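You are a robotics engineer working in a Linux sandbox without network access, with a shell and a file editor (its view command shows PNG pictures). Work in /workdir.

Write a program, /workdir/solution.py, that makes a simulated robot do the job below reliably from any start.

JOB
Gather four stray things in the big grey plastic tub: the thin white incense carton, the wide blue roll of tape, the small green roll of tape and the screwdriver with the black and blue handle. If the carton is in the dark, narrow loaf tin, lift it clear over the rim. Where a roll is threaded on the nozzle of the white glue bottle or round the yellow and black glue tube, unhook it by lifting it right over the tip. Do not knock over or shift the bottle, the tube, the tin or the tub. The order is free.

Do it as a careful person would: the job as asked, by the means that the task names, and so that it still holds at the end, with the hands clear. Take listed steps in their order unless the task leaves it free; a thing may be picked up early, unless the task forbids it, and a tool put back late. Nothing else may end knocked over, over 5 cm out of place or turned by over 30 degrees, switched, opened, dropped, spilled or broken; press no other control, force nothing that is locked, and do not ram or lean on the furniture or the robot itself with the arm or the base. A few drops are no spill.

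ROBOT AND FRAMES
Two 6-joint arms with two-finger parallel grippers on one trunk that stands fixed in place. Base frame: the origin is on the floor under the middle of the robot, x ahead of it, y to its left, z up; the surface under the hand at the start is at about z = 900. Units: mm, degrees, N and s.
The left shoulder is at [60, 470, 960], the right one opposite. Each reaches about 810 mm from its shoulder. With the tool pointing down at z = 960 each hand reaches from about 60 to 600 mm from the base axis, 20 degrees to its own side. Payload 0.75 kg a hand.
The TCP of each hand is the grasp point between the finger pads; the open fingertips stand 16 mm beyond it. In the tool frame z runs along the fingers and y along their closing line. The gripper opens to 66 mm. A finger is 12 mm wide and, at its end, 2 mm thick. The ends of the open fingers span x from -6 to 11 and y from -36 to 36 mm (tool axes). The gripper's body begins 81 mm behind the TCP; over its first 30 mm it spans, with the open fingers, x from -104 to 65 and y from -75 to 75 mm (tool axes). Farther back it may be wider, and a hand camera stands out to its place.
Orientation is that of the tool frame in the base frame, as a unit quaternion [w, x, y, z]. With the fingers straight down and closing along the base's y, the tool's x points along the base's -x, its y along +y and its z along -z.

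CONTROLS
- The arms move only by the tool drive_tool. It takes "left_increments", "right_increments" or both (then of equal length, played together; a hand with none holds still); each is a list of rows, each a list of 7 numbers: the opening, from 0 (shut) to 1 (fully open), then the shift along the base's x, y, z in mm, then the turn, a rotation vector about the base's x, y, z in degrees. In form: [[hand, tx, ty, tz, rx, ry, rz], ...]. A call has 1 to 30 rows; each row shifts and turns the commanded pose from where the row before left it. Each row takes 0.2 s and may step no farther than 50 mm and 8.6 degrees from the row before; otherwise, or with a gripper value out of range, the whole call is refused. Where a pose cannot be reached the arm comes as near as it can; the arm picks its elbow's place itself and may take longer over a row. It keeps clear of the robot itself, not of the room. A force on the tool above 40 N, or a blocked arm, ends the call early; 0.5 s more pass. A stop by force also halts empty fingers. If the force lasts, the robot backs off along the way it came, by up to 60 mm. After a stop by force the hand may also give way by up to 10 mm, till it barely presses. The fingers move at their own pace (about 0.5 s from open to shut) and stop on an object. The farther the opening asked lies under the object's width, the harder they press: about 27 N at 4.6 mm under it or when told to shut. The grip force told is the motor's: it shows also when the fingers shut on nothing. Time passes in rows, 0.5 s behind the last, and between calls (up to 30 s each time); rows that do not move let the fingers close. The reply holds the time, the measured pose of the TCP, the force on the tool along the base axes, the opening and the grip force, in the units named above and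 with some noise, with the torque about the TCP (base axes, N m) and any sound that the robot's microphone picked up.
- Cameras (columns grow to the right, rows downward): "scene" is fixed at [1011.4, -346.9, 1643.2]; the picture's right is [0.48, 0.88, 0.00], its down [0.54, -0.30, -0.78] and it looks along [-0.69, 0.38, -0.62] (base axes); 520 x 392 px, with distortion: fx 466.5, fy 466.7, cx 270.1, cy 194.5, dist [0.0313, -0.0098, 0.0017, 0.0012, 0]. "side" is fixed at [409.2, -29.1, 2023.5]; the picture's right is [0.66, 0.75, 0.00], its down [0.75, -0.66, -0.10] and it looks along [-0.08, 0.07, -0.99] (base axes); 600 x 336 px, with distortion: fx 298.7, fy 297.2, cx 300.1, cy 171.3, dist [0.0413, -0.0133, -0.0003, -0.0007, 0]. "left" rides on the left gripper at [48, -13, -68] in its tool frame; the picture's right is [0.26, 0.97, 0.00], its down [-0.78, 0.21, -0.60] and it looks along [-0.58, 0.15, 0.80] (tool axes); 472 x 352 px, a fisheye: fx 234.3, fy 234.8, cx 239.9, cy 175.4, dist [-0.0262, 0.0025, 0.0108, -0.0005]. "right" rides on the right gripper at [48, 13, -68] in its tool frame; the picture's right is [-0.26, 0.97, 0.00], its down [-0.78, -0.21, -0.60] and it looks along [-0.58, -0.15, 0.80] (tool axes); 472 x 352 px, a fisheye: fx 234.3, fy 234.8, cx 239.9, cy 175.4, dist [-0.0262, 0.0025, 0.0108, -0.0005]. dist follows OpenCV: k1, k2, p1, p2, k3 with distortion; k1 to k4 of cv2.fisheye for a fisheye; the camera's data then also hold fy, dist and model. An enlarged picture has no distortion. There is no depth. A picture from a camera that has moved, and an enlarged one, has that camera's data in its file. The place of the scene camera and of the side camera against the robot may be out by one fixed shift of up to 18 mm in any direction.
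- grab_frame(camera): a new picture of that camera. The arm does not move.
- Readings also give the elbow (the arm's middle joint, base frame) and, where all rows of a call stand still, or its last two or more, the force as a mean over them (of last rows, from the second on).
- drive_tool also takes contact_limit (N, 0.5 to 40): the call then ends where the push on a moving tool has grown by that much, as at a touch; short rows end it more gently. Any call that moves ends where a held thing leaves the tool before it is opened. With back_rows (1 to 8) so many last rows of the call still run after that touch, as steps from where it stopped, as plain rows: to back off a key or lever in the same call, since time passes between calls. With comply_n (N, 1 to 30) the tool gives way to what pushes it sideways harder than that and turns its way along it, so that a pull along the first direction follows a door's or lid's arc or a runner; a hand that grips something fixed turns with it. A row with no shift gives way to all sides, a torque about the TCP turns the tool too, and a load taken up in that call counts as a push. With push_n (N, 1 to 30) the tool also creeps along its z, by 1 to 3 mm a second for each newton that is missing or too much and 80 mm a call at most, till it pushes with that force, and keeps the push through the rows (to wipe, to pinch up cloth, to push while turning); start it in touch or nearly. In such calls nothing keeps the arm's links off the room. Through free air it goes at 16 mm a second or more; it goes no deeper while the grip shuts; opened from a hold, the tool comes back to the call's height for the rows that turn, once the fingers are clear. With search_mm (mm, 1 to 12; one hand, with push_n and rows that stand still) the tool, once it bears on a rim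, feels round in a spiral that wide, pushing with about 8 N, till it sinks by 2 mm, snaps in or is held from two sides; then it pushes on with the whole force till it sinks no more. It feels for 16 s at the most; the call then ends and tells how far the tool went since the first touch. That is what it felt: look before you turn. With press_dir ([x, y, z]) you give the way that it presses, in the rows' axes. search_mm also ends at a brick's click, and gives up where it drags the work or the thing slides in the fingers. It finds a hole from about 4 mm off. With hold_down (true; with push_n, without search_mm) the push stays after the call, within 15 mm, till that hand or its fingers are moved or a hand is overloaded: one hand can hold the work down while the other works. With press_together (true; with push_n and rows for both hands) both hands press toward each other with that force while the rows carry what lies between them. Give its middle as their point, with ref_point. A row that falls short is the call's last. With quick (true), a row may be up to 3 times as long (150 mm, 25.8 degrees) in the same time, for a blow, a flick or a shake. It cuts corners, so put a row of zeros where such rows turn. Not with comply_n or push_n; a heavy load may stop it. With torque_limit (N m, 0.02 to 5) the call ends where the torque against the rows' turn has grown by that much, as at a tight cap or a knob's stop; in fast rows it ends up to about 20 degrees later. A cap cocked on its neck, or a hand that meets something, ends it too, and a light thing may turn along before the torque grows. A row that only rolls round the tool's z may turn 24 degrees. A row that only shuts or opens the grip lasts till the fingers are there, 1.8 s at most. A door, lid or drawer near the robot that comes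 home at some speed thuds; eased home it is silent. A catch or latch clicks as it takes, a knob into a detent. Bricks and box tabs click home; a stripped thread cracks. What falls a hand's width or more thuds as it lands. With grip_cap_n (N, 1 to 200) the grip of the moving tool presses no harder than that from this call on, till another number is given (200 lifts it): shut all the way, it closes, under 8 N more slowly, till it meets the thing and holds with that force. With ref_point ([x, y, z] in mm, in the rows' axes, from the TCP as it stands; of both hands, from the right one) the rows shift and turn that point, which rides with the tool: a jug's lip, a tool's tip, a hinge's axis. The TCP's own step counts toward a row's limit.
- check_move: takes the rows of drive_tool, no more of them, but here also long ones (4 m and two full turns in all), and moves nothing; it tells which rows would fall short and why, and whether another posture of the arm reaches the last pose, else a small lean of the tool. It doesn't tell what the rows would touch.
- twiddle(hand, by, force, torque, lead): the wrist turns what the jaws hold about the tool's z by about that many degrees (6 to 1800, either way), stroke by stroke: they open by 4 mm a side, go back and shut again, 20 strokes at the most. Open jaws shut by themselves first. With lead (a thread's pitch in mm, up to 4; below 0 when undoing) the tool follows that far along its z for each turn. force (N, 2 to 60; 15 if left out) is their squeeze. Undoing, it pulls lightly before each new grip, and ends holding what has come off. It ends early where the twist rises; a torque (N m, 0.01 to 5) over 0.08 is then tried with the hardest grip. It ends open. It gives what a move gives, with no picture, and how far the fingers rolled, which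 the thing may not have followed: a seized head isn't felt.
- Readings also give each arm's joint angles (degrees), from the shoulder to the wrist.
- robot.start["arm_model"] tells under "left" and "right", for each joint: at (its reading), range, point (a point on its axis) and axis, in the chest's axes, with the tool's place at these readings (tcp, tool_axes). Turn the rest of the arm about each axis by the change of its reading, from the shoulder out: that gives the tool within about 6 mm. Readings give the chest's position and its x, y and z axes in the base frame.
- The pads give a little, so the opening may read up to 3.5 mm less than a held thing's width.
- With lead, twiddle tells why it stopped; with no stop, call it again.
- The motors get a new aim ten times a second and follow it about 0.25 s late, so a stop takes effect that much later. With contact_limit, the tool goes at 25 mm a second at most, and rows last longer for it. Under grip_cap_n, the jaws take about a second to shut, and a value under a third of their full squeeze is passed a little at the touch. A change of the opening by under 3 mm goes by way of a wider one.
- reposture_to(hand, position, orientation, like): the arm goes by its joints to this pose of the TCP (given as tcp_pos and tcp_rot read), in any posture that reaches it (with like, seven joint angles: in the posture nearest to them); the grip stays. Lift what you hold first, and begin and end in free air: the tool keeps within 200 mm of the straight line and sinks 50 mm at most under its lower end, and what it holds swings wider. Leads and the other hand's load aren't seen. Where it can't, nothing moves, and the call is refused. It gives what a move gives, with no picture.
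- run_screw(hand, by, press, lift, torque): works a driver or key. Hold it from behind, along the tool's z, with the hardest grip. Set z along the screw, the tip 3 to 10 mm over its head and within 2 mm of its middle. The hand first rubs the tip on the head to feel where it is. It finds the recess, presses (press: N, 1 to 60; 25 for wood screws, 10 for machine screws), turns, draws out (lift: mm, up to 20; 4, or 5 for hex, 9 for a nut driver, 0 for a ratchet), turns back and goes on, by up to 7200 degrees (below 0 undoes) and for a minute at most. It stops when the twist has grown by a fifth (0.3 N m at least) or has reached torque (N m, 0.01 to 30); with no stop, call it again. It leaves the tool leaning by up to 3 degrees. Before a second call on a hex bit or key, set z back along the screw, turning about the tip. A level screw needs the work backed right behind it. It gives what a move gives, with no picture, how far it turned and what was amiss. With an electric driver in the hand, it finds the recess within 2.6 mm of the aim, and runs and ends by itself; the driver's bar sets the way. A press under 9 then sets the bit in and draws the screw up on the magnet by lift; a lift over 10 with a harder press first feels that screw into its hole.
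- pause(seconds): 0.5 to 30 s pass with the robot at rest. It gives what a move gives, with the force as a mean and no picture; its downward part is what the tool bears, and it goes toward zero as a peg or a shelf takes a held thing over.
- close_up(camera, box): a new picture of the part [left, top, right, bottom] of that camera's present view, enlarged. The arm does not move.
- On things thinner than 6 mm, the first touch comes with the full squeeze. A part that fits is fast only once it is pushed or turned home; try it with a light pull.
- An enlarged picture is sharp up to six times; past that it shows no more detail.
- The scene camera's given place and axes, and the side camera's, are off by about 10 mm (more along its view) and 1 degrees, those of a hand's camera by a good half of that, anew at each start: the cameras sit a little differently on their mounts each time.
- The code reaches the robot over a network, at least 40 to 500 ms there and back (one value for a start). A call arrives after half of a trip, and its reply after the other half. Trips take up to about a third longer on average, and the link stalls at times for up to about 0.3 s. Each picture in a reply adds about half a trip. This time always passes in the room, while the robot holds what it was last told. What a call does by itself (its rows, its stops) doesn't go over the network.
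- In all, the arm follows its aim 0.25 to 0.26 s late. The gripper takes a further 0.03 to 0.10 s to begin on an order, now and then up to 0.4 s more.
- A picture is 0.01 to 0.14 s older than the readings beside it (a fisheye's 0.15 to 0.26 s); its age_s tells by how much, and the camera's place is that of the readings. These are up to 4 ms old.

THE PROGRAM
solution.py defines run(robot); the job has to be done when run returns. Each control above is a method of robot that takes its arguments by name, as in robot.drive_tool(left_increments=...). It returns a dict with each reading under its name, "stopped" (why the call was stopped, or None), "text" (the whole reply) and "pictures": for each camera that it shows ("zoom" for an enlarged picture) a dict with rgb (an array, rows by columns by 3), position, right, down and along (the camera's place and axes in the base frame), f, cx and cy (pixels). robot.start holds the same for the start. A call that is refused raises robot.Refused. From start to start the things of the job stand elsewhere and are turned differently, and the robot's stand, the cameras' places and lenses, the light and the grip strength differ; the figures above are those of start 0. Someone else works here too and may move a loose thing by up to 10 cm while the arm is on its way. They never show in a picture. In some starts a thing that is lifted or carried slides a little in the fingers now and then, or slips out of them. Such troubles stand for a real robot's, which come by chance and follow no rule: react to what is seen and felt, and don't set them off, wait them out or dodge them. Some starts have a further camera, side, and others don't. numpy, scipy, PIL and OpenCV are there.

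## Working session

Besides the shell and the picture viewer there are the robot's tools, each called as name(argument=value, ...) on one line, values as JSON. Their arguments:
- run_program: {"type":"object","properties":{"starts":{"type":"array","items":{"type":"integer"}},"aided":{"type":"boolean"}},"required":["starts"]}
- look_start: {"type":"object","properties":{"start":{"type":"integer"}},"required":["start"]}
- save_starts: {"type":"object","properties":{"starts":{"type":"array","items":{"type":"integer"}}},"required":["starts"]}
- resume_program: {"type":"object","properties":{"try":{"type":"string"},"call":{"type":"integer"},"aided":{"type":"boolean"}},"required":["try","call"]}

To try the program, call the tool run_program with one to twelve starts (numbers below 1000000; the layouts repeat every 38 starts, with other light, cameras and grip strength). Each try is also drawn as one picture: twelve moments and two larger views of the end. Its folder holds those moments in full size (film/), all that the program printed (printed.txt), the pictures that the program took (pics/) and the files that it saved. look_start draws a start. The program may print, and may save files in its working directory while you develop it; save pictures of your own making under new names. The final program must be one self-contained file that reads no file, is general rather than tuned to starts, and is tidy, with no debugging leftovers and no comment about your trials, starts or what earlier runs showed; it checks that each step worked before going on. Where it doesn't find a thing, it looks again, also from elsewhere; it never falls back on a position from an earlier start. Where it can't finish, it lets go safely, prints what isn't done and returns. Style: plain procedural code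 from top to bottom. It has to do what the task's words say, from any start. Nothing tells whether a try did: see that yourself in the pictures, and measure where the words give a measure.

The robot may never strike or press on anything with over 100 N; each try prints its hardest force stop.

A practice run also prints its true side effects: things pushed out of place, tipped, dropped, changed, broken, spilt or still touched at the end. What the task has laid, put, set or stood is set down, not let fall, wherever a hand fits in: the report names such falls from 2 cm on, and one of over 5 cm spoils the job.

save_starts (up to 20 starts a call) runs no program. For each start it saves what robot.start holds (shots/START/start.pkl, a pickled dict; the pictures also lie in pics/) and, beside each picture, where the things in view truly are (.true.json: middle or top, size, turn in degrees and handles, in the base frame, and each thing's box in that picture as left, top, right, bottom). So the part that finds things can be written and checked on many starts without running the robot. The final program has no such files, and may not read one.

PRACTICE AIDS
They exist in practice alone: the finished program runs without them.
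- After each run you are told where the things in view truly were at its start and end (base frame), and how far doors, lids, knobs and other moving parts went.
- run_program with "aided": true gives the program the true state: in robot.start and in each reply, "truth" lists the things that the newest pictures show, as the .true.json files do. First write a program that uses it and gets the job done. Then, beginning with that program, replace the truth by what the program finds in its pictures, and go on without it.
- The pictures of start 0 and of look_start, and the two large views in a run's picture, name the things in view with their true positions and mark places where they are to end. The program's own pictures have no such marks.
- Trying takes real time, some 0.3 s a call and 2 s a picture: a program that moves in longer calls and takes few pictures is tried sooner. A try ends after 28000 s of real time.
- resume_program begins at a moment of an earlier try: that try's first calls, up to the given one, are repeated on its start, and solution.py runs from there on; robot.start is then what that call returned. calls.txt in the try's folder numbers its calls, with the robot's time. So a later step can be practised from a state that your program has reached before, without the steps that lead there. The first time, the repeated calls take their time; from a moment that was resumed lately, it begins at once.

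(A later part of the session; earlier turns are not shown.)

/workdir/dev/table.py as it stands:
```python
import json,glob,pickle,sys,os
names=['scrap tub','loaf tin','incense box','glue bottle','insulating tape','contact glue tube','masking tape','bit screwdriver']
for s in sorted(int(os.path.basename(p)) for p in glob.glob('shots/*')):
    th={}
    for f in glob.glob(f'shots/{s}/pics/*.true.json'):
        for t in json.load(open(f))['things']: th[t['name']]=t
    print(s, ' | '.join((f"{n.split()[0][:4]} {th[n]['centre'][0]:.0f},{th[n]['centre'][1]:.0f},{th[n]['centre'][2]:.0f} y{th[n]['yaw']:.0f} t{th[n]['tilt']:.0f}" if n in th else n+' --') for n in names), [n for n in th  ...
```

View /workdir/view/a.png

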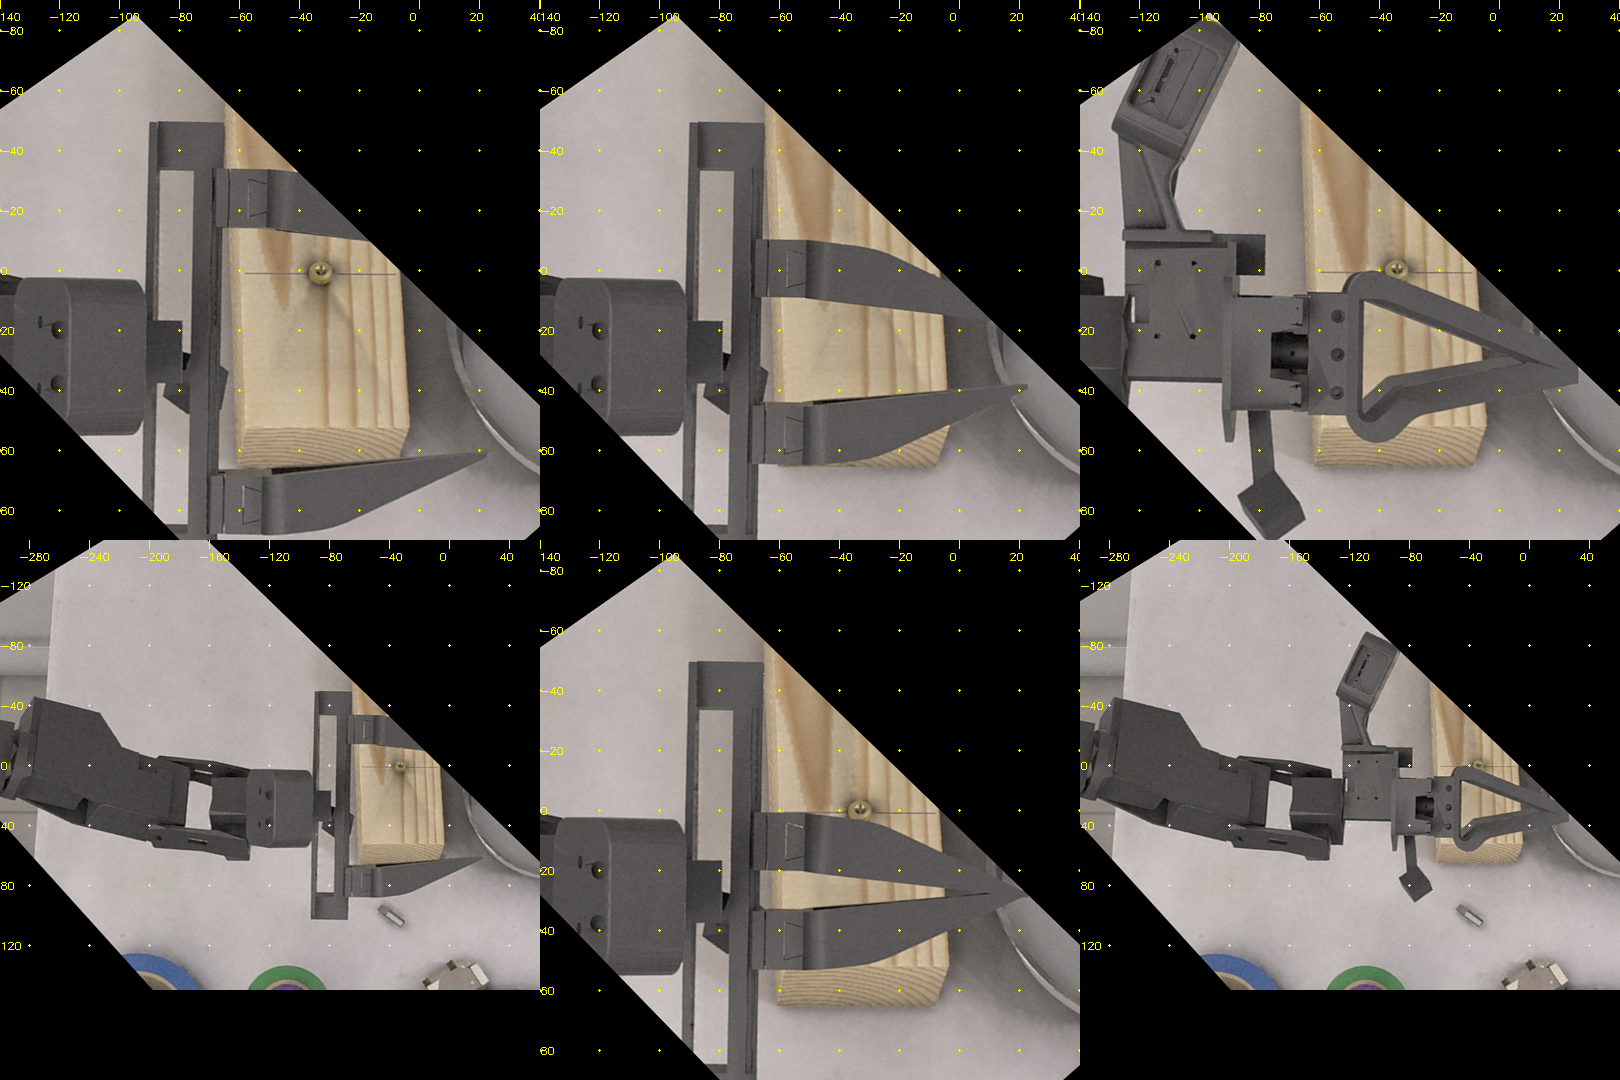

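View /workdir/view/b.png

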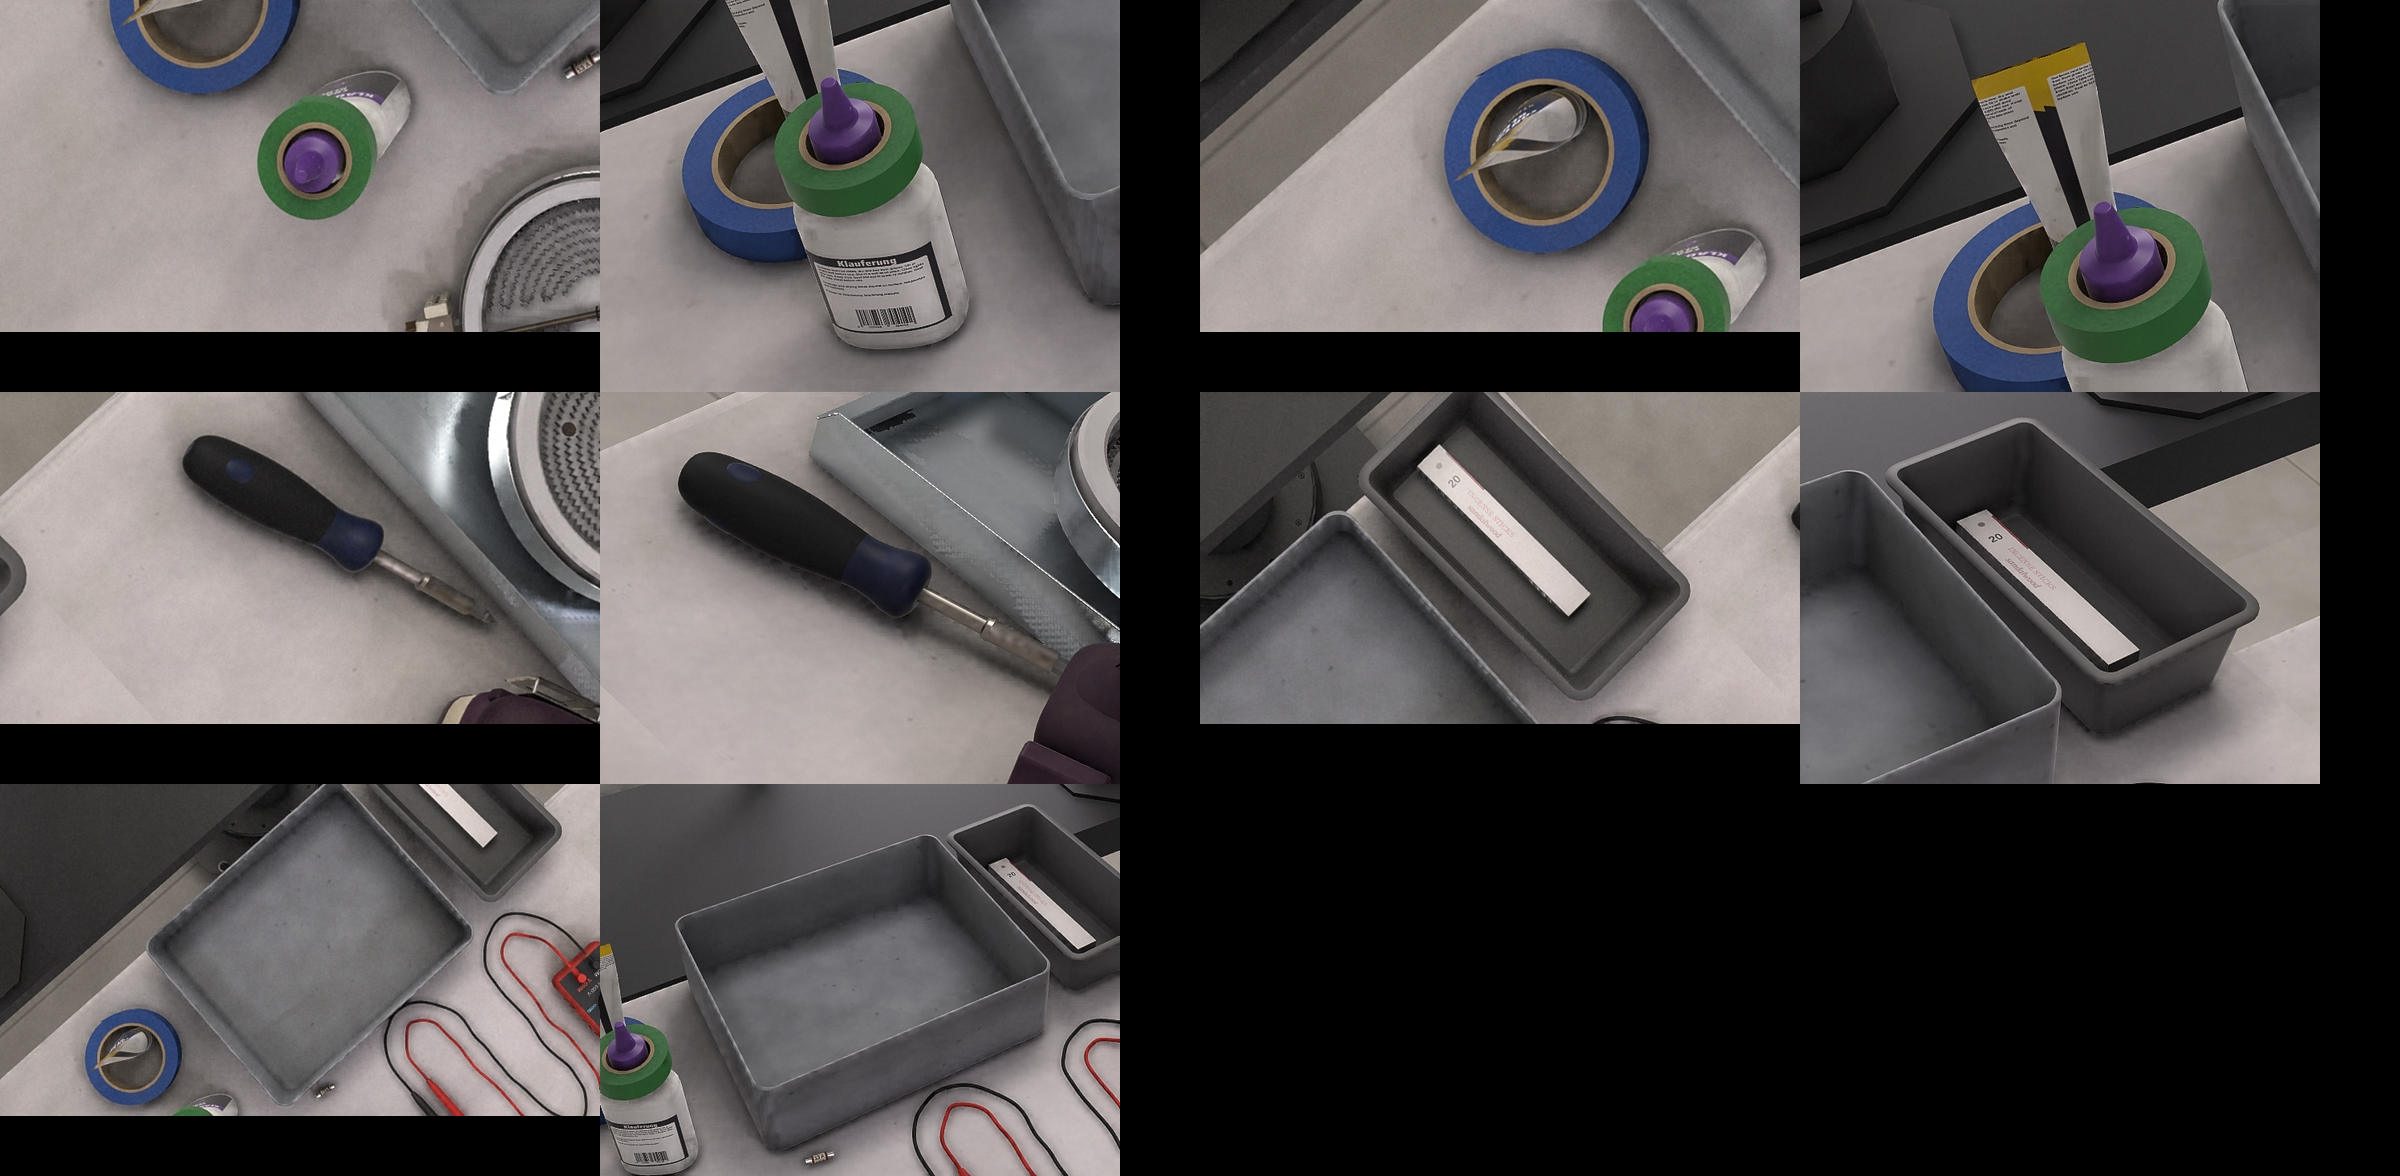

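```bash
cd /workdir && ls . dev runs view | head -120 && cat dev/lib0.py dev/kin0.py
```

```text
.:
dev
pics
runs
shots
solution.py
start0
view

dev:
ba.py
ba2.py
kin0.py
l0.py
lib0.py
sheet.py
table.py

runs:
003_start0
004_start0
005_start0
005_start9
006_start0

view:
a.png
b.png
scenes0.png
scenes1.png
import numpy as np, time, pickle, cv2
from scipy.spatial.transform import Rotation as Rot
np.set_printoptions(precision=2, suppress=True, linewidth=200)
def qmat(q): return Rot.from_quat([q[1],q[2],q[3],q[0]]).as_matrix()
DOWN=np.diag([-1.,1,-1])
def ori(yaw,tilt=0,roll=0):
    return Rot.from_euler('z',yaw,degrees=True).as_matrix()@Rot.from_euler('y',-tilt,degrees=True).as_matrix()@Rot.from_euler('x',roll,degrees=True).as_matrix()@DOWN
class Rig:
    def __init__(s,robot):
        s.r=robot; s.last=robot.start; s.log=[dict(kind='start',reply=robot.start)]
        s.p={h:np.array(robot.start[h+'_tcp_pos'],float) for h in('left','right')}
        s.R={h:qmat(robot.start[h+'_tcp_rot']) for h in('left','right')}
        s.g={'left':1.,'right':1.}
    def go(s,h,p=None,R=None,g=None,step=25,still=0,show=True,**kw):
        p=s.p[h] if p is None else np.array(p,float); R=s.R[h] if R is None else R
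        if g is not None: s.g[h]=g
        rv=Rot.from_matrix(R@s.R[h].T).as_rotvec(degrees=True); d=p-s.p[h]
        n=int(max(1,np.ceil(np.linalg.norm(d)/step),np.ceil(np.linalg.norm(rv)/6)))
        rows=[[s.g[h],*map(float,d/n),*map(float,rv/n)]]*n+[[s.g[h],0,0,0,0,0,0]]*still
        for i in range(0,len(rows),30):
            s.last=s.r.drive_tool(**{h+'_increments':rows[i:i+30]},**kw)
        s.p[h]=p; s.R[h]=R
        s.log.append(dict(kind='go',h=h,p=p,R=R,g=s.g[h],reply=s.last))
        if show: s.show(h)
        return s.last
    def show(s,h):
        r=s.last
        e=np.array(r[h+'_tcp_pos'])-s.p[h]; er=Rot.from_matrix(qmat(r[h+'_tcp_rot'])@s.R[h].T).as_rotvec(degrees=True)
        print(f"t={r['time']:.1f}",h[0],'cmd',s.p[h],'err',e,'rot',er,'F',r[h+'_force'],'w',r[h+'_gripper_width'],r[h+'_grip_force'],'q',r[h+'_joint angles'],r['stopped'] or '')
    def pause(s,h,t):
        s.last=s.r.pause(seconds=t); s.log.append(dict(kind='pause',h=h,p=s.p[h],R=s.R[h],reply=s.last)); s.show(h)
    def pic(s,c,box=None,tag=''):
        r=s.r.grab_frame(camera=c) if box is None else s.r.close_up(camera=c,box=[int(b) for b in box])
        p=list(r['pictures'].values())[0]
        s.log.append(dict(kind='pic',cam=c,box=box,pic=p,reply=s.last,tag=tag,truth=r.get('truth')))
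        return p
    def save(s): pickle.dump(s.log,open('log.pkl','wb'))
def proj(c,P):
    P=np.asarray(P,float)-c['position']; X=np.stack([P@c['right'],P@c['down'],P@c['along']],-1)
    return np.stack([c['f']*X[...,0]/X[...,2]+c['cx'],c['f']*X[...,1]/X[...,2]+c['cy']],-1)
SIDE={'left':1,'right':-1}
L1,L2,L3,BEND=305.85,300.0,199.74,np.radians(11.227)
def rx(a): c,s=np.cos(a),np.sin(a); return np.array([[1,0,0],[0,c,-s],[0,s,c]])
def ry(a): c,s=np.cos(a),np.sin(a); return np.array([[c,0,s],[0,1,0],[-s,0,c]])
def rz(a): c,s=np.cos(a),np.sin(a); return np.array([[c,-s,0],[s,c,0],[0,0,1]])
def fk(h,q):
    m=-SIDE[h]; q=np.radians(q); S=np.array([60,470*SIDE[h],960.])
    A=rz(m*q[0]); E=S+A@ry(q[1]+BEND)@[0,0,L1]; F=A@ry(q[1]+q[2]); W=E+F@[0,0,L2]
    R=F@rz(m*q[3])@ry(q[4])@rz(m*q[5])
    return W+R[:,2]*L3,R
def ik(h,p,R):
    m=-SIDE[h]; W=p-R[:,2]*L3-[60,470*SIDE[h],960.]
    a=np.arctan2(W[1],W[0]); d=np.linalg.norm(W); r=np.hypot(W[0],W[1])
    e=np.arccos(np.clip((d*d-L1*L1-L2*L2)/(2*L1*L2),-1,1))
    u=np.arctan2(r,W[2])-np.arctan2(L2*np.sin(e),L1+L2*np.cos(e))
    M=(rz(a)@ry(u+e)).T@R
    return np.degrees([m*a,u-BEND,e+BEND,m*np.arctan2(M[1,2],M[0,2]),np.arccos(M[2,2]),m*np.arctan2(M[2,1],-M[2,0])])
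def q6(r,h): return np.array(r[h+'_joint angles'])[[0,1,3,4,5,6]]
def goq(g,h,q,grip=None,still=0,deg=3.0,**kw):
    q0=ik(h,g.p[h],g.R[h]); q=np.array(q,float)
    if grip is not None: g.g[h]=grip
    n=int(max(1,np.ceil(np.abs(q-q0).max()/deg)))
    rows=[];p,R=g.p[h],g.R[h]
    for i in range(1,n+1):
        p2,R2=fk(h,q0+(q-q0)*i/n)
        rows.append([g.g[h],*map(float,p2-p),*map(float,Rot.from_matrix(R2@R.T).as_rotvec(degrees=True))]); p,R=p2,R2
    rows+=[[g.g[h],0,0,0,0,0,0]]*still
    for i in range(0,len(rows),30): g.last=g.r.drive_tool(**{h+'_increments':rows[i:i+30]},**kw)
    g.p[h],g.R[h]=p,R
    g.log.append(dict(kind='go',h=h,p=p,R=R,q=q,g=g.g[h],reply=g.last))
    print(f"t={g.last['time']:.1f}",h[0],q,q6(g.last,h)-q,g.last[h+'_force'],g.last['stopped'] or '', 'REACH' if 'out of reach' in g.last['text'] else '')
def okq(q): return 20<q[2]<150 and 15<q[4]<120 and -60<q[1]<62 and abs(q[5])<160 and abs(q[3])<120
```

```bash
cd /workdir && cat dev/ba.py dev/ba2.py dev/sheet.py; python3 dev/table.py | head -60
```

```text
from l0 import *
import sys, scipy.sparse as sp
from scipy.sparse.linalg import spsolve
def rays(c,uv):
    x=(uv-[c['cx'],c['cy']])/[c['f'],c.get('fy',c['f'])]
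    if c.get('model')=='fisheye':
        r=np.linalg.norm(x,axis=-1)+1e-12; t=r.copy(); k=c['dist']
        for _ in range(8): t=r/(1+k[0]*t**2+k[1]*t**4+k[2]*t**6+k[3]*t**8)
        return np.concatenate([x*(np.sin(t)/r)[...,None],np.cos(t)[...,None]],-1)
    v=np.concatenate([x,np.ones(x.shape[:-1]+(1,))],-1); return v/np.linalg.norm(v,axis=-1,keepdims=True)
def camR(c):
    M=np.stack([c['right'],c['down'],c['along']],1); u,_,v=np.linalg.svd(M); return u@v
def skew(v):
    S=np.zeros(v.shape[:-1]+(3,3)); S[...,0,1]=-v[...,2];S[...,0,2]=v[...,1];S[...,1,0]=v[...,2];S[...,1,2]=-v[...,0];S[...,2,0]=-v[...,1];S[...,2,1]=v[...,0]; return S
def run_ba(E):
    sift=cv2.SIFT_create(1500,contrastThreshold=0.015)
    masks={}
    for h in SIDE:
        G=np.array([e['pic']['rgb'].mean(2) for e in E if e['cam']==h and e['tag']=='r'])
        if len(G): masks[h]=cv2.erode((np.percentile(G,90,axis=0)>85).astype(np.uint8),np.ones((9,9)))
    F=[]
    for e in E:
        g=cv2.cvtColor(e['pic']['rgb'],cv2.COLOR_RGB2GRAY)
        k,d=sift.detectAndCompute(g,masks[e['cam']]); uv=np.array([p.pt for p in k])-0.25
        d=np.sqrt(d/d.sum(1,keepdims=True)).astype(np.float32)
        F.append((rays(e['pic'],uv),d))
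    R=np.array([camR(e['pic']) for e in E]); C=np.array([e['pic']['position'] for e in E])
    off=np.cumsum([0]+[len(f[0]) for f in F]); par=np.arange(off[-1]); members={i:{int(np.searchsorted(off,i,'right')-1)} for i in range(off[-1])}
    def find(a):
        while par[a]!=a: par[a]=par[par[a]]; a=par[a]
        return a
    allm=[]
    for i in range(len(E)):
        for j in range(i):
            if E[i]['tag'][0]=='j' and E[j]['tag'][0]=='j' and (i-j>2 and j%16): continue
            if (E[i]['tag'][0]=='j')!=(E[j]['tag'][0]=='j') and j%16: continue
            S=F[i][1]@F[j][1].T; b=S.argmax(1); s1=S.max(1); S2=S.copy(); S2[np.arange(len(b)),b]=-1
            ok=((1-s1)<0.6*(1-S2.max(1)))&(S.argmax(0)[b]==np.arange(len(b))); a=np.flatnonzero(ok); b=b[ok]
            if len(a)<15: continue
            u=F[i][0][a]; v=F[j][0][b]
            k=(u[:,2]>.35)&(v[:,2]>.35); a,b,u,v=a[k],b[k],u[k],v[k]
            if len(a)<15: continue
            Em,m=cv2.findEssentialMat(u[:,:2]/u[:,2:],v[:,:2]/v[:,2:],np.eye(3),cv2.RANSAC,0.999,0.005)
            if m is None or m.sum()<15: continue
            m=m.ravel()>0; allm+=[(s1[x],off[i]+x,off[j]+y) for x,y in zip(a[m],b[m])]
    for _,x,y in sorted(allm,reverse=True):
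        x,y=find(x),find(y)
        if x!=y and not members[x]&members[y]: par[x]=y; members[y]|=members.pop(x)
    root=np.array([find(i) for i in range(off[-1])]); cam=np.searchsorted(off,np.arange(off[-1]),'right')-1
    B=np.vstack([f[0] for f in F]); cnt=np.bincount(root,minlength=off[-1]); k=cnt[root]>=3
    pt=np.unique(root[k],return_inverse=True)[1]; cam=cam[k]; B=B[k]; n=pt.max()+1
    W=np.einsum('nij,nj->ni',R[cam],B); Pm=np.eye(3)-W[:,:,None]*W[:,None,:]
    A=np.zeros((n,3,3)); b=np.zeros((n,3)); np.add.at(A,pt,Pm); np.add.at(b,pt,np.einsum('nij,nj->ni',Pm,C[cam]))
    X0=np.zeros((n,3)); np.add.at(X0,pt,C[cam]+W*600); X0/=np.bincount(pt)[:,None]
    X=np.linalg.solve(A+1e-2*np.eye(3),(b+1e-2*X0)[...,None])[...,0]
    bad=np.zeros(n,bool); bad[pt[((X[pt]-C[cam])*W).sum(1)<100]]=True; X[bad]=X0[bad]
    R0,C0=R.copy(),C.copy(); m=len(E)
    for it in range(70):
        d=X[pt]-C[cam]; L=np.linalg.norm(d,axis=1); u=d/L[:,None]; W=np.einsum('nij,nj->ni',R[cam],B)
        r=(u-W)*234; e=np.linalg.norm(r,axis=1); sc=max(0.6,15*0.85**it); w=1/(1+(e/sc)**2)/0.3**2
        Jx=(np.eye(3)-u[:,:,None]*u[:,None,:])/L[:,None,None]*234; Jc=np.concatenate([-Jx,skew(W)*234],2)
        V=np.zeros((n,3,3)); np.add.at(V,pt,np.einsum('n,nki,nkj->nij',w,Jx,Jx)); V+=np.eye(3)*(1/60**2)
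        gx=np.zeros((n,3)); np.add.at(gx,pt,np.einsum('n,nki,nk->ni',w,Jx,r))
        U=np.zeros((m,6,6)); np.add.at(U,cam,np.einsum('n,nki,nkj->nij',w,Jc,Jc))
        gc=np.zeros((m,6)); np.add.at(gc,cam,np.einsum('n,nki,nk->ni',w,Jc,r))
        pw=np.array([1/10**2]*3+[1/np.radians(8)**2]*3)[None]*np.array([1 if e_['tag']=='r' else .02 for e_ in E])[:,None]
        U+=pw[:,:,None]*np.eye(6); gc+=pw*np.hstack([C-C0,Rot.from_matrix(R@R0.transpose(0,2,1)).as_rotvec()])
        Wm=np.einsum('n,nki,nkj->nij',w,Jc,Jx)
        ii=(cam[:,None,None]*6+np.arange(6)[None,:,None])+np.zeros((1,1,3),int); jj=(pt[:,None,None]*3+np.arange(3)[None,None,:])+np.zeros((1,6,1),int)
        Ws=sp.csr_matrix((Wm.ravel(),(ii.ravel(),jj.ravel())),shape=(6*m,3*n))
        Vi=sp.bsr_matrix((np.linalg.inv(V),np.arange(n),np.arange(n+1)))
        Y=Ws@Vi; S=sp.bsr_matrix((U,np.arange(m),np.arange(m+1))).toarray()-(Y@Ws.T).toarray()
        dc=-np.linalg.solve(S,gc.ravel()-Y@gx.ravel()); dx=-(Vi@(gx.ravel()+Ws.T@dc)); dc=dc.reshape(m,6)
        C=C+dc[:,:3]; R=Rot.from_rotvec(dc[:,3:]).as_matrix()@R; X=X+dx.reshape(n,3)
    print('points',n,'obs',len(pt),'median px',np.median(e),'inl',(e<1).mean())
    sd=np.sqrt(np.diag(np.linalg.inv(S))).reshape(m,6)
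    return R,C,np.bincount(cam[e<1],minlength=m),X
if __name__=='__main__':
    d=sys.argv[1]; L=pickle.load(open(d+'/log.pkl','rb'))
    E=[e for e in L if e['kind']=='pic' and e['cam'] in SIDE and e['box'] is None]
    R,C,n,X=run_ba(E)
    pickle.dump((R,C,n,X),open(d+'/ba.pkl','wb'))
from ba import *
from scipy.optimize import least_squares
d=sys.argv[1]; L=pickle.load(open(d+'/log.pkl','rb'))
E=[e for e in L if e['kind']=='pic' and e['cam'] in SIDE and e['box'] is None]
R,C,n,X=pickle.load(open(d+'/ba.pkl','rb'))
for h in SIDE:
    I=[i for i,e in enumerate(E) if e['cam']==h and (e['tag']=='r' or i==0) and n[i]>60]
    Q=np.array([q6(E[i]['reply'],h) for i in I]); C0=np.array([E[i]['pic']['position'] for i in I]); R0=np.array([camR(E[i]['pic']) for i in I])
    T=[(np.array(E[i]['reply'][h+'_tcp_pos']),qmat(E[i]['reply'][h+'_tcp_rot'])) for i in I]
    cm=np.mean([t[1].T@(c-t[0]) for t,c in zip(T,C0)],0); Rm=Rot.from_matrix([t[1].T@r for t,r in zip(T,R0)]).mean().as_matrix()
    Qf=np.array([ik(h,*t) for t in T])
    def sim(x):
        G=Rot.from_rotvec(x[:3],degrees=True).as_matrix(); return (C[I]-C[I].mean(0))@G.T*(1+x[6]/100)+C[I].mean(0)+x[3:6], G@R[I]
    def res(x,mode):
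        Cs,Rs=sim(x); out=[]
        for k in range(len(I)):
            q=Qf[k].copy()
            if mode>=2: q+=x[13:19]
            if mode>=3:
                a=np.radians(q); tp=np.sin(a[1]+a[2]+a[4]); te=np.sin(a[1]+a[2]); ts=np.sin(a[1]+BEND)
                q[1]+=x[19]*ts+x[20]*te+x[21]*tp; q[2]+=x[22]*te+x[23]*tp; q[4]+=x[24]*tp
            p,Rt=fk(h,q); c=p+Rt@(cm+(x[7:10] if mode else 0)); r=Rt@Rot.from_rotvec(x[10:13]*(mode>0),degrees=True).as_matrix()@Rm
            out.append(np.r_[Cs[k]-c,Rot.from_matrix(Rs[k]@r.T).as_rotvec(degrees=True)*5])
        return np.r_[np.ravel(out),x[7:10]/6,x[10:13]/.6,x[13:]/2]
    for mode in range(4):
        s=least_squares(res,np.zeros(25),args=(mode,),loss='soft_l1',f_scale=2); r=s.fun[:6*len(I)].reshape(-1,6)/[1,1,1,5,5,5]
        print(h,mode,'rms',r.std(0),'sim',s.x[:7],'mount',s.x[7:13],'offs',s.x[13:19],'sag',s.x[19:])
    if len(sys.argv)>2:
        for k in range(len(I)): print(Q[k],r[k,:3],T[k][1].T@r[k,3:])
import cv2,numpy as np,sys
def sheet(ims,n):
    h=max(i.shape[0] for i in ims); w=max(i.shape[1] for i in ims)
    ims=[np.pad(i,((0,h-i.shape[0]),(0,w-i.shape[1]),(0,0))) for i in ims]
    while len(ims)%n: ims.append(ims[0]*0)
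    return np.vstack([np.hstack(ims[i:i+n]) for i in range(0,len(ims),n)])
if __name__=='__main__':
    ims=[]
    for f in sys.argv[3:]:
        i=cv2.imread(f); cv2.putText(i,'/'.join(f.split('/')[-3::2])[:-4],(3,12),0,0.45,(0,255,255),1); ims.append(i)
    cv2.imwrite(sys.argv[1],sheet(ims,int(sys.argv[2])))
0 scra 380,-100,945 y-90 t0 | loaf 365,140,935 y3 t0 | ince 349,139,911 y-87 t90 | glue 454,-334,987 y-115 t0 | insu 454,-334,1030 y-115 t0 | cont 330,-340,975 y-90 t0 | mask 340,-357,912 y-90 t0 | bit 572,353,914 y108 t92 []
1 scra 380,-50,945 y-90 t0 | loaf 365,195,935 y0 t0 | ince 349,195,911 y-90 t90 | glue 457,-336,987 y105 t0 | insu 457,-336,1030 y106 t0 | cont 330,-290,975 y-90 t0 | mask 340,-307,912 y-90 t0 | bit 572,403,914 y108 t92 ['support batten']
2 scra 380,0,945 y-90 t0 | loaf 361,259,935 y-175 t0 | ince 377,260,911 y95 t90 | glue 455,-236,987 y121 t0 | insu 455,-236,1030 y122 t0 | cont 330,-240,975 y-90 t0 | mask 340,-257,912 y-90 t0 | bit 572,453,914 y108 t92 ['support batten', 'flat bit', 'impact driver']
3 scra 380,-50,945 y-90 t0 | loaf 365,195,935 y0 t0 | ince 349,195,911 y-90 t90 | glue 459,-341,987 y-124 t0 | insu 459,-341,1030 y-124 t0 | cont 330,-290,975 y-90 t0 | mask 340,-307,912 y-90 t0 | bit 572,403,914 y108 t92 []
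4 scra 380,-100,945 y-90 t0 | loaf 365,145,935 y0 t0 | ince 349,145,911 y-90 t90 | glue 437,-318,987 y79 t0 | insu 437,-318,1030 y80 t0 | cont 330,-340,975 y-90 t0 | mask 340,-357,912 y-90 t0 | bit 572,353,914 y108 t92 []
5 scra 430,0,945 y-90 t0 | loaf 415,245,935 y0 t0 | ince 399,245,911 y-90 t90 | glue 495,-307,987 y85 t0 | insu 495,-307,1030 y85 t0 | cont 380,-240,975 y-90 t0 | mask 390,-257,912 y-90 t0 | bit 622,453,914 y108 t92 ['support batten', 'flat bit']
6 scra 380,0,945 y-90 t0 | loaf 368,231,935 y-1 t0 | ince 352,231,911 y-91 t90 | glue 451,-303,987 y75 t0 | insu 451,-303,1030 y75 t0 | cont 330,-240,975 y-90 t0 | mask 340,-257,912 y-90 t0 | bit 572,453,914 y108 t92 ['support batten', 'flat bit', 'red lead plug', 'black test lead']
7 scra 480,0,945 y-90 t0 | loaf 465,245,935 y0 t0 | ince 449,245,911 y-90 t90 | glue 548,-206,987 y-119 t0 | insu 548,-206,1030 y-119 t0 | cont 430,-240,975 y-90 t0 | mask 440,-257,912 y-90 t0 | bit 672,453,914 y108 t92 ['support batten', 'flat bit']
8 scra 380,-50,945 y-90 t0 | loaf 365,195,935 y0 t0 | ince 349,195,911 y-90 t90 | glue 460,-316,987 y-90 t0 | insu 460,-316,1030 y-90 t0 | cont 330,-290,975 y-90 t0 | mask 340,-307,912 y-90 t0 | bit 572,403,914 y108 t92 ['flat bit', 'support batten']
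9 scra 480,-50,945 y-90 t0 | loaf 465,195,935 y0 t0 | ince 449,195,911 y-90 t90 | glue 542,-278,987 y91 t0 | insu 542,-278,1030 y92 t0 | cont 430,-290,975 y-90 t0 | mask 440,-307,912 y-90 t0 | bit 672,403,914 y108 t92 ['flat bit']
10 scra 430,-50,945 y-90 t0 | loaf 415,195,935 y0 t0 | ince 399,195,911 y-90 t90 | glue 513,-296,987 y-179 t0 | insu 513,-296,1030 y-178 t0 | cont 380,-290,975 y-90 t0 | mask 390,-307,912 y-90 t0 | bit 622,403,914 y108 t92 ['flat bit', 'support batten']
11 scra 480,-100,945 y-90 t0 | loaf 445,150,935 y170 t0 | ince 461,147,911 y80 t90 | glue 555,-371,987 y-94 t0 | insu 555,-371,1030 y-94 t0 | cont 430,-340,975 y-90 t0 | mask 440,-357,912 y-90 t0 | bit 672,353,914 y108 t92 []
12 scra 480,-100,945 y-90 t0 | loaf 465,145,935 y0 t0 | ince 449,145,911 y-90 t90 | glue 567,-407,987 y-103 t0 | insu 567,-407,1030 y-102 t0 | cont 430,-340,975 y-90 t0 | mask 440,-357,912 y-90 t0 | bit 672,353,914 y108 t92 []
13 scra 430,-100,945 y-90 t0 | loaf 415,145,935 y0 t0 | ince 399,145,911 y-90 t90 | glue 503,-415,987 y-85 t0 | insu 503,-415,1030 y-85 t0 | cont 380,-340,975 y-90 t0 | mask 390,-357,912 y-90 t0 | bit 622,353,914 y108 t92 []
14 scra 430,-50,945 y-90 t0 | loaf 415,195,935 y0 t0 | ince 399,195,911 y-90 t90 | glue 509,-249,987 y-174 t0 | insu 509,-249,1030 y-174 t0 | cont 380,-290,975 y-90 t0 | mask 390,-307,912 y-90 t0 | bit 622,403,914 y108 t92 []
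15 scra 430,-50,945 y-90 t0 | loaf 415,195,935 y0 t0 | ince 399,195,911 y-90 t90 | glue 508,-329,987 y-1 t0 | insu 508,-329,1030 y-1 t0 | cont 380,-290,975 y-90 t0 | mask 390,-307,912 y-90 t0 | bit 622,403,914 y108 t92 []
16 scra 355,-100,945 y-88 t0 | loaf 365,145,935 y0 t0 | ince 349,145,911 y-90 t90 | glue 437,-386,987 y95 t0 | insu 437,-386,1030 y95 t0 | cont 330,-340,975 y-90 t0 | mask 340,-357,912 y-90 t0 | bit 572,353,914 y108 t92 []
17 scra 353,-80,945 y86 t0 | loaf 365,195,935 y0 t0 | ince 349,195,911 y-90 t90 | glue 458,-298,987 y143 t0 | insu 458,-298,1030 y143 t0 | cont 330,-290,975 y-90 t0 | mask 340,-307,912 y-90 t0 | bit 572,403,914 y108 t92 []
18 scra 480,0,945 y-90 t0 | loaf 448,250,935 y3 t0 | ince 432,249,911 y-87 t90 | glue 568,-237,987 y-75 t0 | insu 568,-237,1030 y-74 t0 | cont 430,-240,975 y-90 t0 | mask 440,-257,912 y-90 t0 | bit 672,453,914 y108 t92 ['support batten', 'flat bit']
19 scra 430,-50,945 y-90 t0 | loaf 415,195,935 y0 t0 | ince 399,195,911 y-90 t90 | glue 509,-248,987 y161 t0 | insu 509,-248,1030 y161 t0 | cont 380,-290,975 y-90 t0 | mask 390,-307,912 y-90 t0 | bit 622,403,914 y108 t92 ['support batten']
20 scra 430,-50,945 y-90 t0 | loaf 415,195,935 y0 t0 | ince 399,195,911 y-90 t90 | glue 494,-323,987 y6 t0 | insu 494,-323,1030 y6 t0 | cont 380,-290,975 y-90 t0 | mask 390,-307,912 y-90 t0 | bit 622,403,914 y108 t92 ['support batten']
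21 scra 380,-100,945 y-90 t0 | loaf 365,145,935 y0 t0 | ince 349,145,911 y-90 t90 | glue 437,-344,987 y92 t0 | insu 437,-344,1030 y92 t0 | cont 330,-340,975 y-90 t0 | mask 340,-357,912 y-90 t0 | bit 572,353,914 y108 t92 []
22 scra 380,-100,945 y-90 t0 | loaf 365,145,935 y0 t0 | ince 349,145,911 y-90 t90 | glue 452,-424,987 y-141 t0 | insu 452,-424,1030 y-141 t0 | cont 330,-340,975 y-90 t0 | mask 340,-357,912 y-90 t0 | bit 572,353,914 y108 t92 []
23 scra 380,-100,945 y-90 t0 | loaf 365,145,935 y0 t0 | ince 349,145,911 y-90 t90 | glue 461,-416,987 y91 t0 | insu 461,-416,1030 y91 t0 | cont 330,-340,975 y-90 t0 | mask 340,-357,912 y-90 t0 | bit 572,353,914 y108 t92 []
24 scra 430,-50,945 y-90 t0 | loaf 415,195,935 y0 t0 | ince 399,195,911 y-90 t90 | glue 504,-364,987 y22 t0 | insu 504,-364,1030 y22 t0 | cont 380,-290,975 y-90 t0 | mask 390,-307,912 y-90 t0 | bit 622,403,914 y108 t92 []
25 scra 480,-50,945 y-90 t0 | loaf 445,198,935 y6 t0 | ince 429,196,911 y-84 t90 | glue 550,-270,987 y99 t0 | insu 550,-270,1030 y99 t0 | cont 430,-290,975 y-90 t0 | mask 440,-307,912 y-90 t0 | bit 672,403,914 y108 t92 ['flat bit']
26 scra 430,-100,945 y-90 t0 | loaf 415,145,935 y0 t0 | ince 399,145,911 y-90 t90 | glue 513,-387,987 y110 t0 | insu 513,-387,1030 y110 t0 | cont 380,-340,975 y-90 t0 | mask 390,-357,912 y-90 t0 | bit 622,353,914 y108 t92 []
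27 scra 480,-50,945 y-90 t0 | loaf 465,195,935 y0 t0 | ince 449,195,911 y-90 t90 | glue 536,-270,987 y-88 t0 | insu 536,-270,1030 y-88 t0 | cont 430,-290,975 y-90 t0 | mask 440,-307,912 y-90 t0 | bit 672,403,914 y108 t92 []
28 scra 401,6,945 y-86 t0 | loaf 415,245,935 y0 t0 | ince 399,245,911 y-90 t90 | glue 508,-254,987 y141 t0 | insu 508,-254,1030 y141 t0 | cont 380,-240,975 y-90 t0 | mask 390,-257,912 y-90 t0 | bit 622,453,914 y108 t92 ['support batten', 'flat bit']
29 scra 480,-50,945 y-90 t0 | loaf 465,195,935 y0 t0 | ince 449,195,911 y-90 t90 | glue 540,-380,987 y75 t0 | insu 540,-380,1030 y75 t0 | cont 430,-290,975 y-90 t0 | mask 440,-307,912 y-90 t0 | bit 672,403,914 y108 t92 []
30 scra 380,-100,945 y-90 t0 | loaf 360,160,935 y-180 t0 | ince 376,160,911 y90 t90 | glue 461,-353,987 y57 t0 | insu 461,-353,1030 y57 t0 | cont 330,-340,975 y-90 t0 | mask 340,-357,912 y-90 t0 | bit 572,353,914 y108 t92 []
31 scra 430,0,945 y-90 t0 | loaf 415,245,935 y0 t0 | ince 399,245,911 y-90 t90 | glue 509,-288,987 y107 t0 | insu 509,-288,1030 y107 t0 | cont 380,-240,975 y-90 t0 | mask 390,-257,912 y-90 t0 | bit 622,453,914 y108 t92 ['support batten', 'flat bit']
32 scra 430,0,945 y-90 t0 | loaf 426,241,935 y-5 t0 | ince 410,242,911 y-94 t90 | glue 497,-345,987 y-29 t0 | insu 497,-345,1030 y-29 t0 | cont 380,-240,975 y-90 t0 | mask 390,-257,912 y-90 t0 | bit 622,453,914 y108 t92 ['support batten', 'flat bit']
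33 scra 430,-50,945 y-90 t0 | loaf 415,195,935 y0 t0 | ince 399,195,911 y-90 t90 | glue 499,-314,987 y138 t0 | insu 499,-314,1030 y138 t0 | cont 380,-290,975 y-90 t0 | mask 390,-307,912 y-90 t0 | bit 622,403,914 y108 t92 []
34 scra 430,-100,945 y-90 t0 | loaf 410,149,935 y-10 t0 | ince 394,152,911 y-99 t90 | glue 497,-334,987 y125 t0 | insu 497,-334,1030 y125 t0 | cont 380,-340,975 y-90 t0 | mask 390,-357,912 y-90 t0 | bit 622,353,914 y108 t92 []
35 scra 380,-50,945 y-90 t0 | loaf 379,192,935 y-5 t0 | ince 363,193,911 y-95 t90 | glue 457,-360,987 y-92 t0 | insu 457,-360,1030 y-92 t0 | cont 330,-290,975 y-90 t0 | mask 340,-307,912 y-90 t0 | bit 572,403,914 y108 t92 ['support batten']
36 scra 380,-100,945 y-90 t0 | loaf 365,145,935 y0 t0 | ince 349,145,911 y-90 t90 | glue 471,-373,987 y-80 t0 | insu 471,-373,1030 y-79 t0 | cont 330,-340,975 y-90 t0 | mask 340,-357,912 y-90 t0 | bit 572,353,914 y108 t92 []
37 scra 480,-50,945 y-90 t0 | loaf 473,182,935 y-179 t0 | ince 489,182,911 y91 t90 | glue 552,-333,987 y-126 t0 | insu 552,-333,1030 y-126 t0 | cont 430,-290,975 y-90 t0 | mask 440,-307,912 y-90 t0 | bit 672,403,914 y108 t92 []
```

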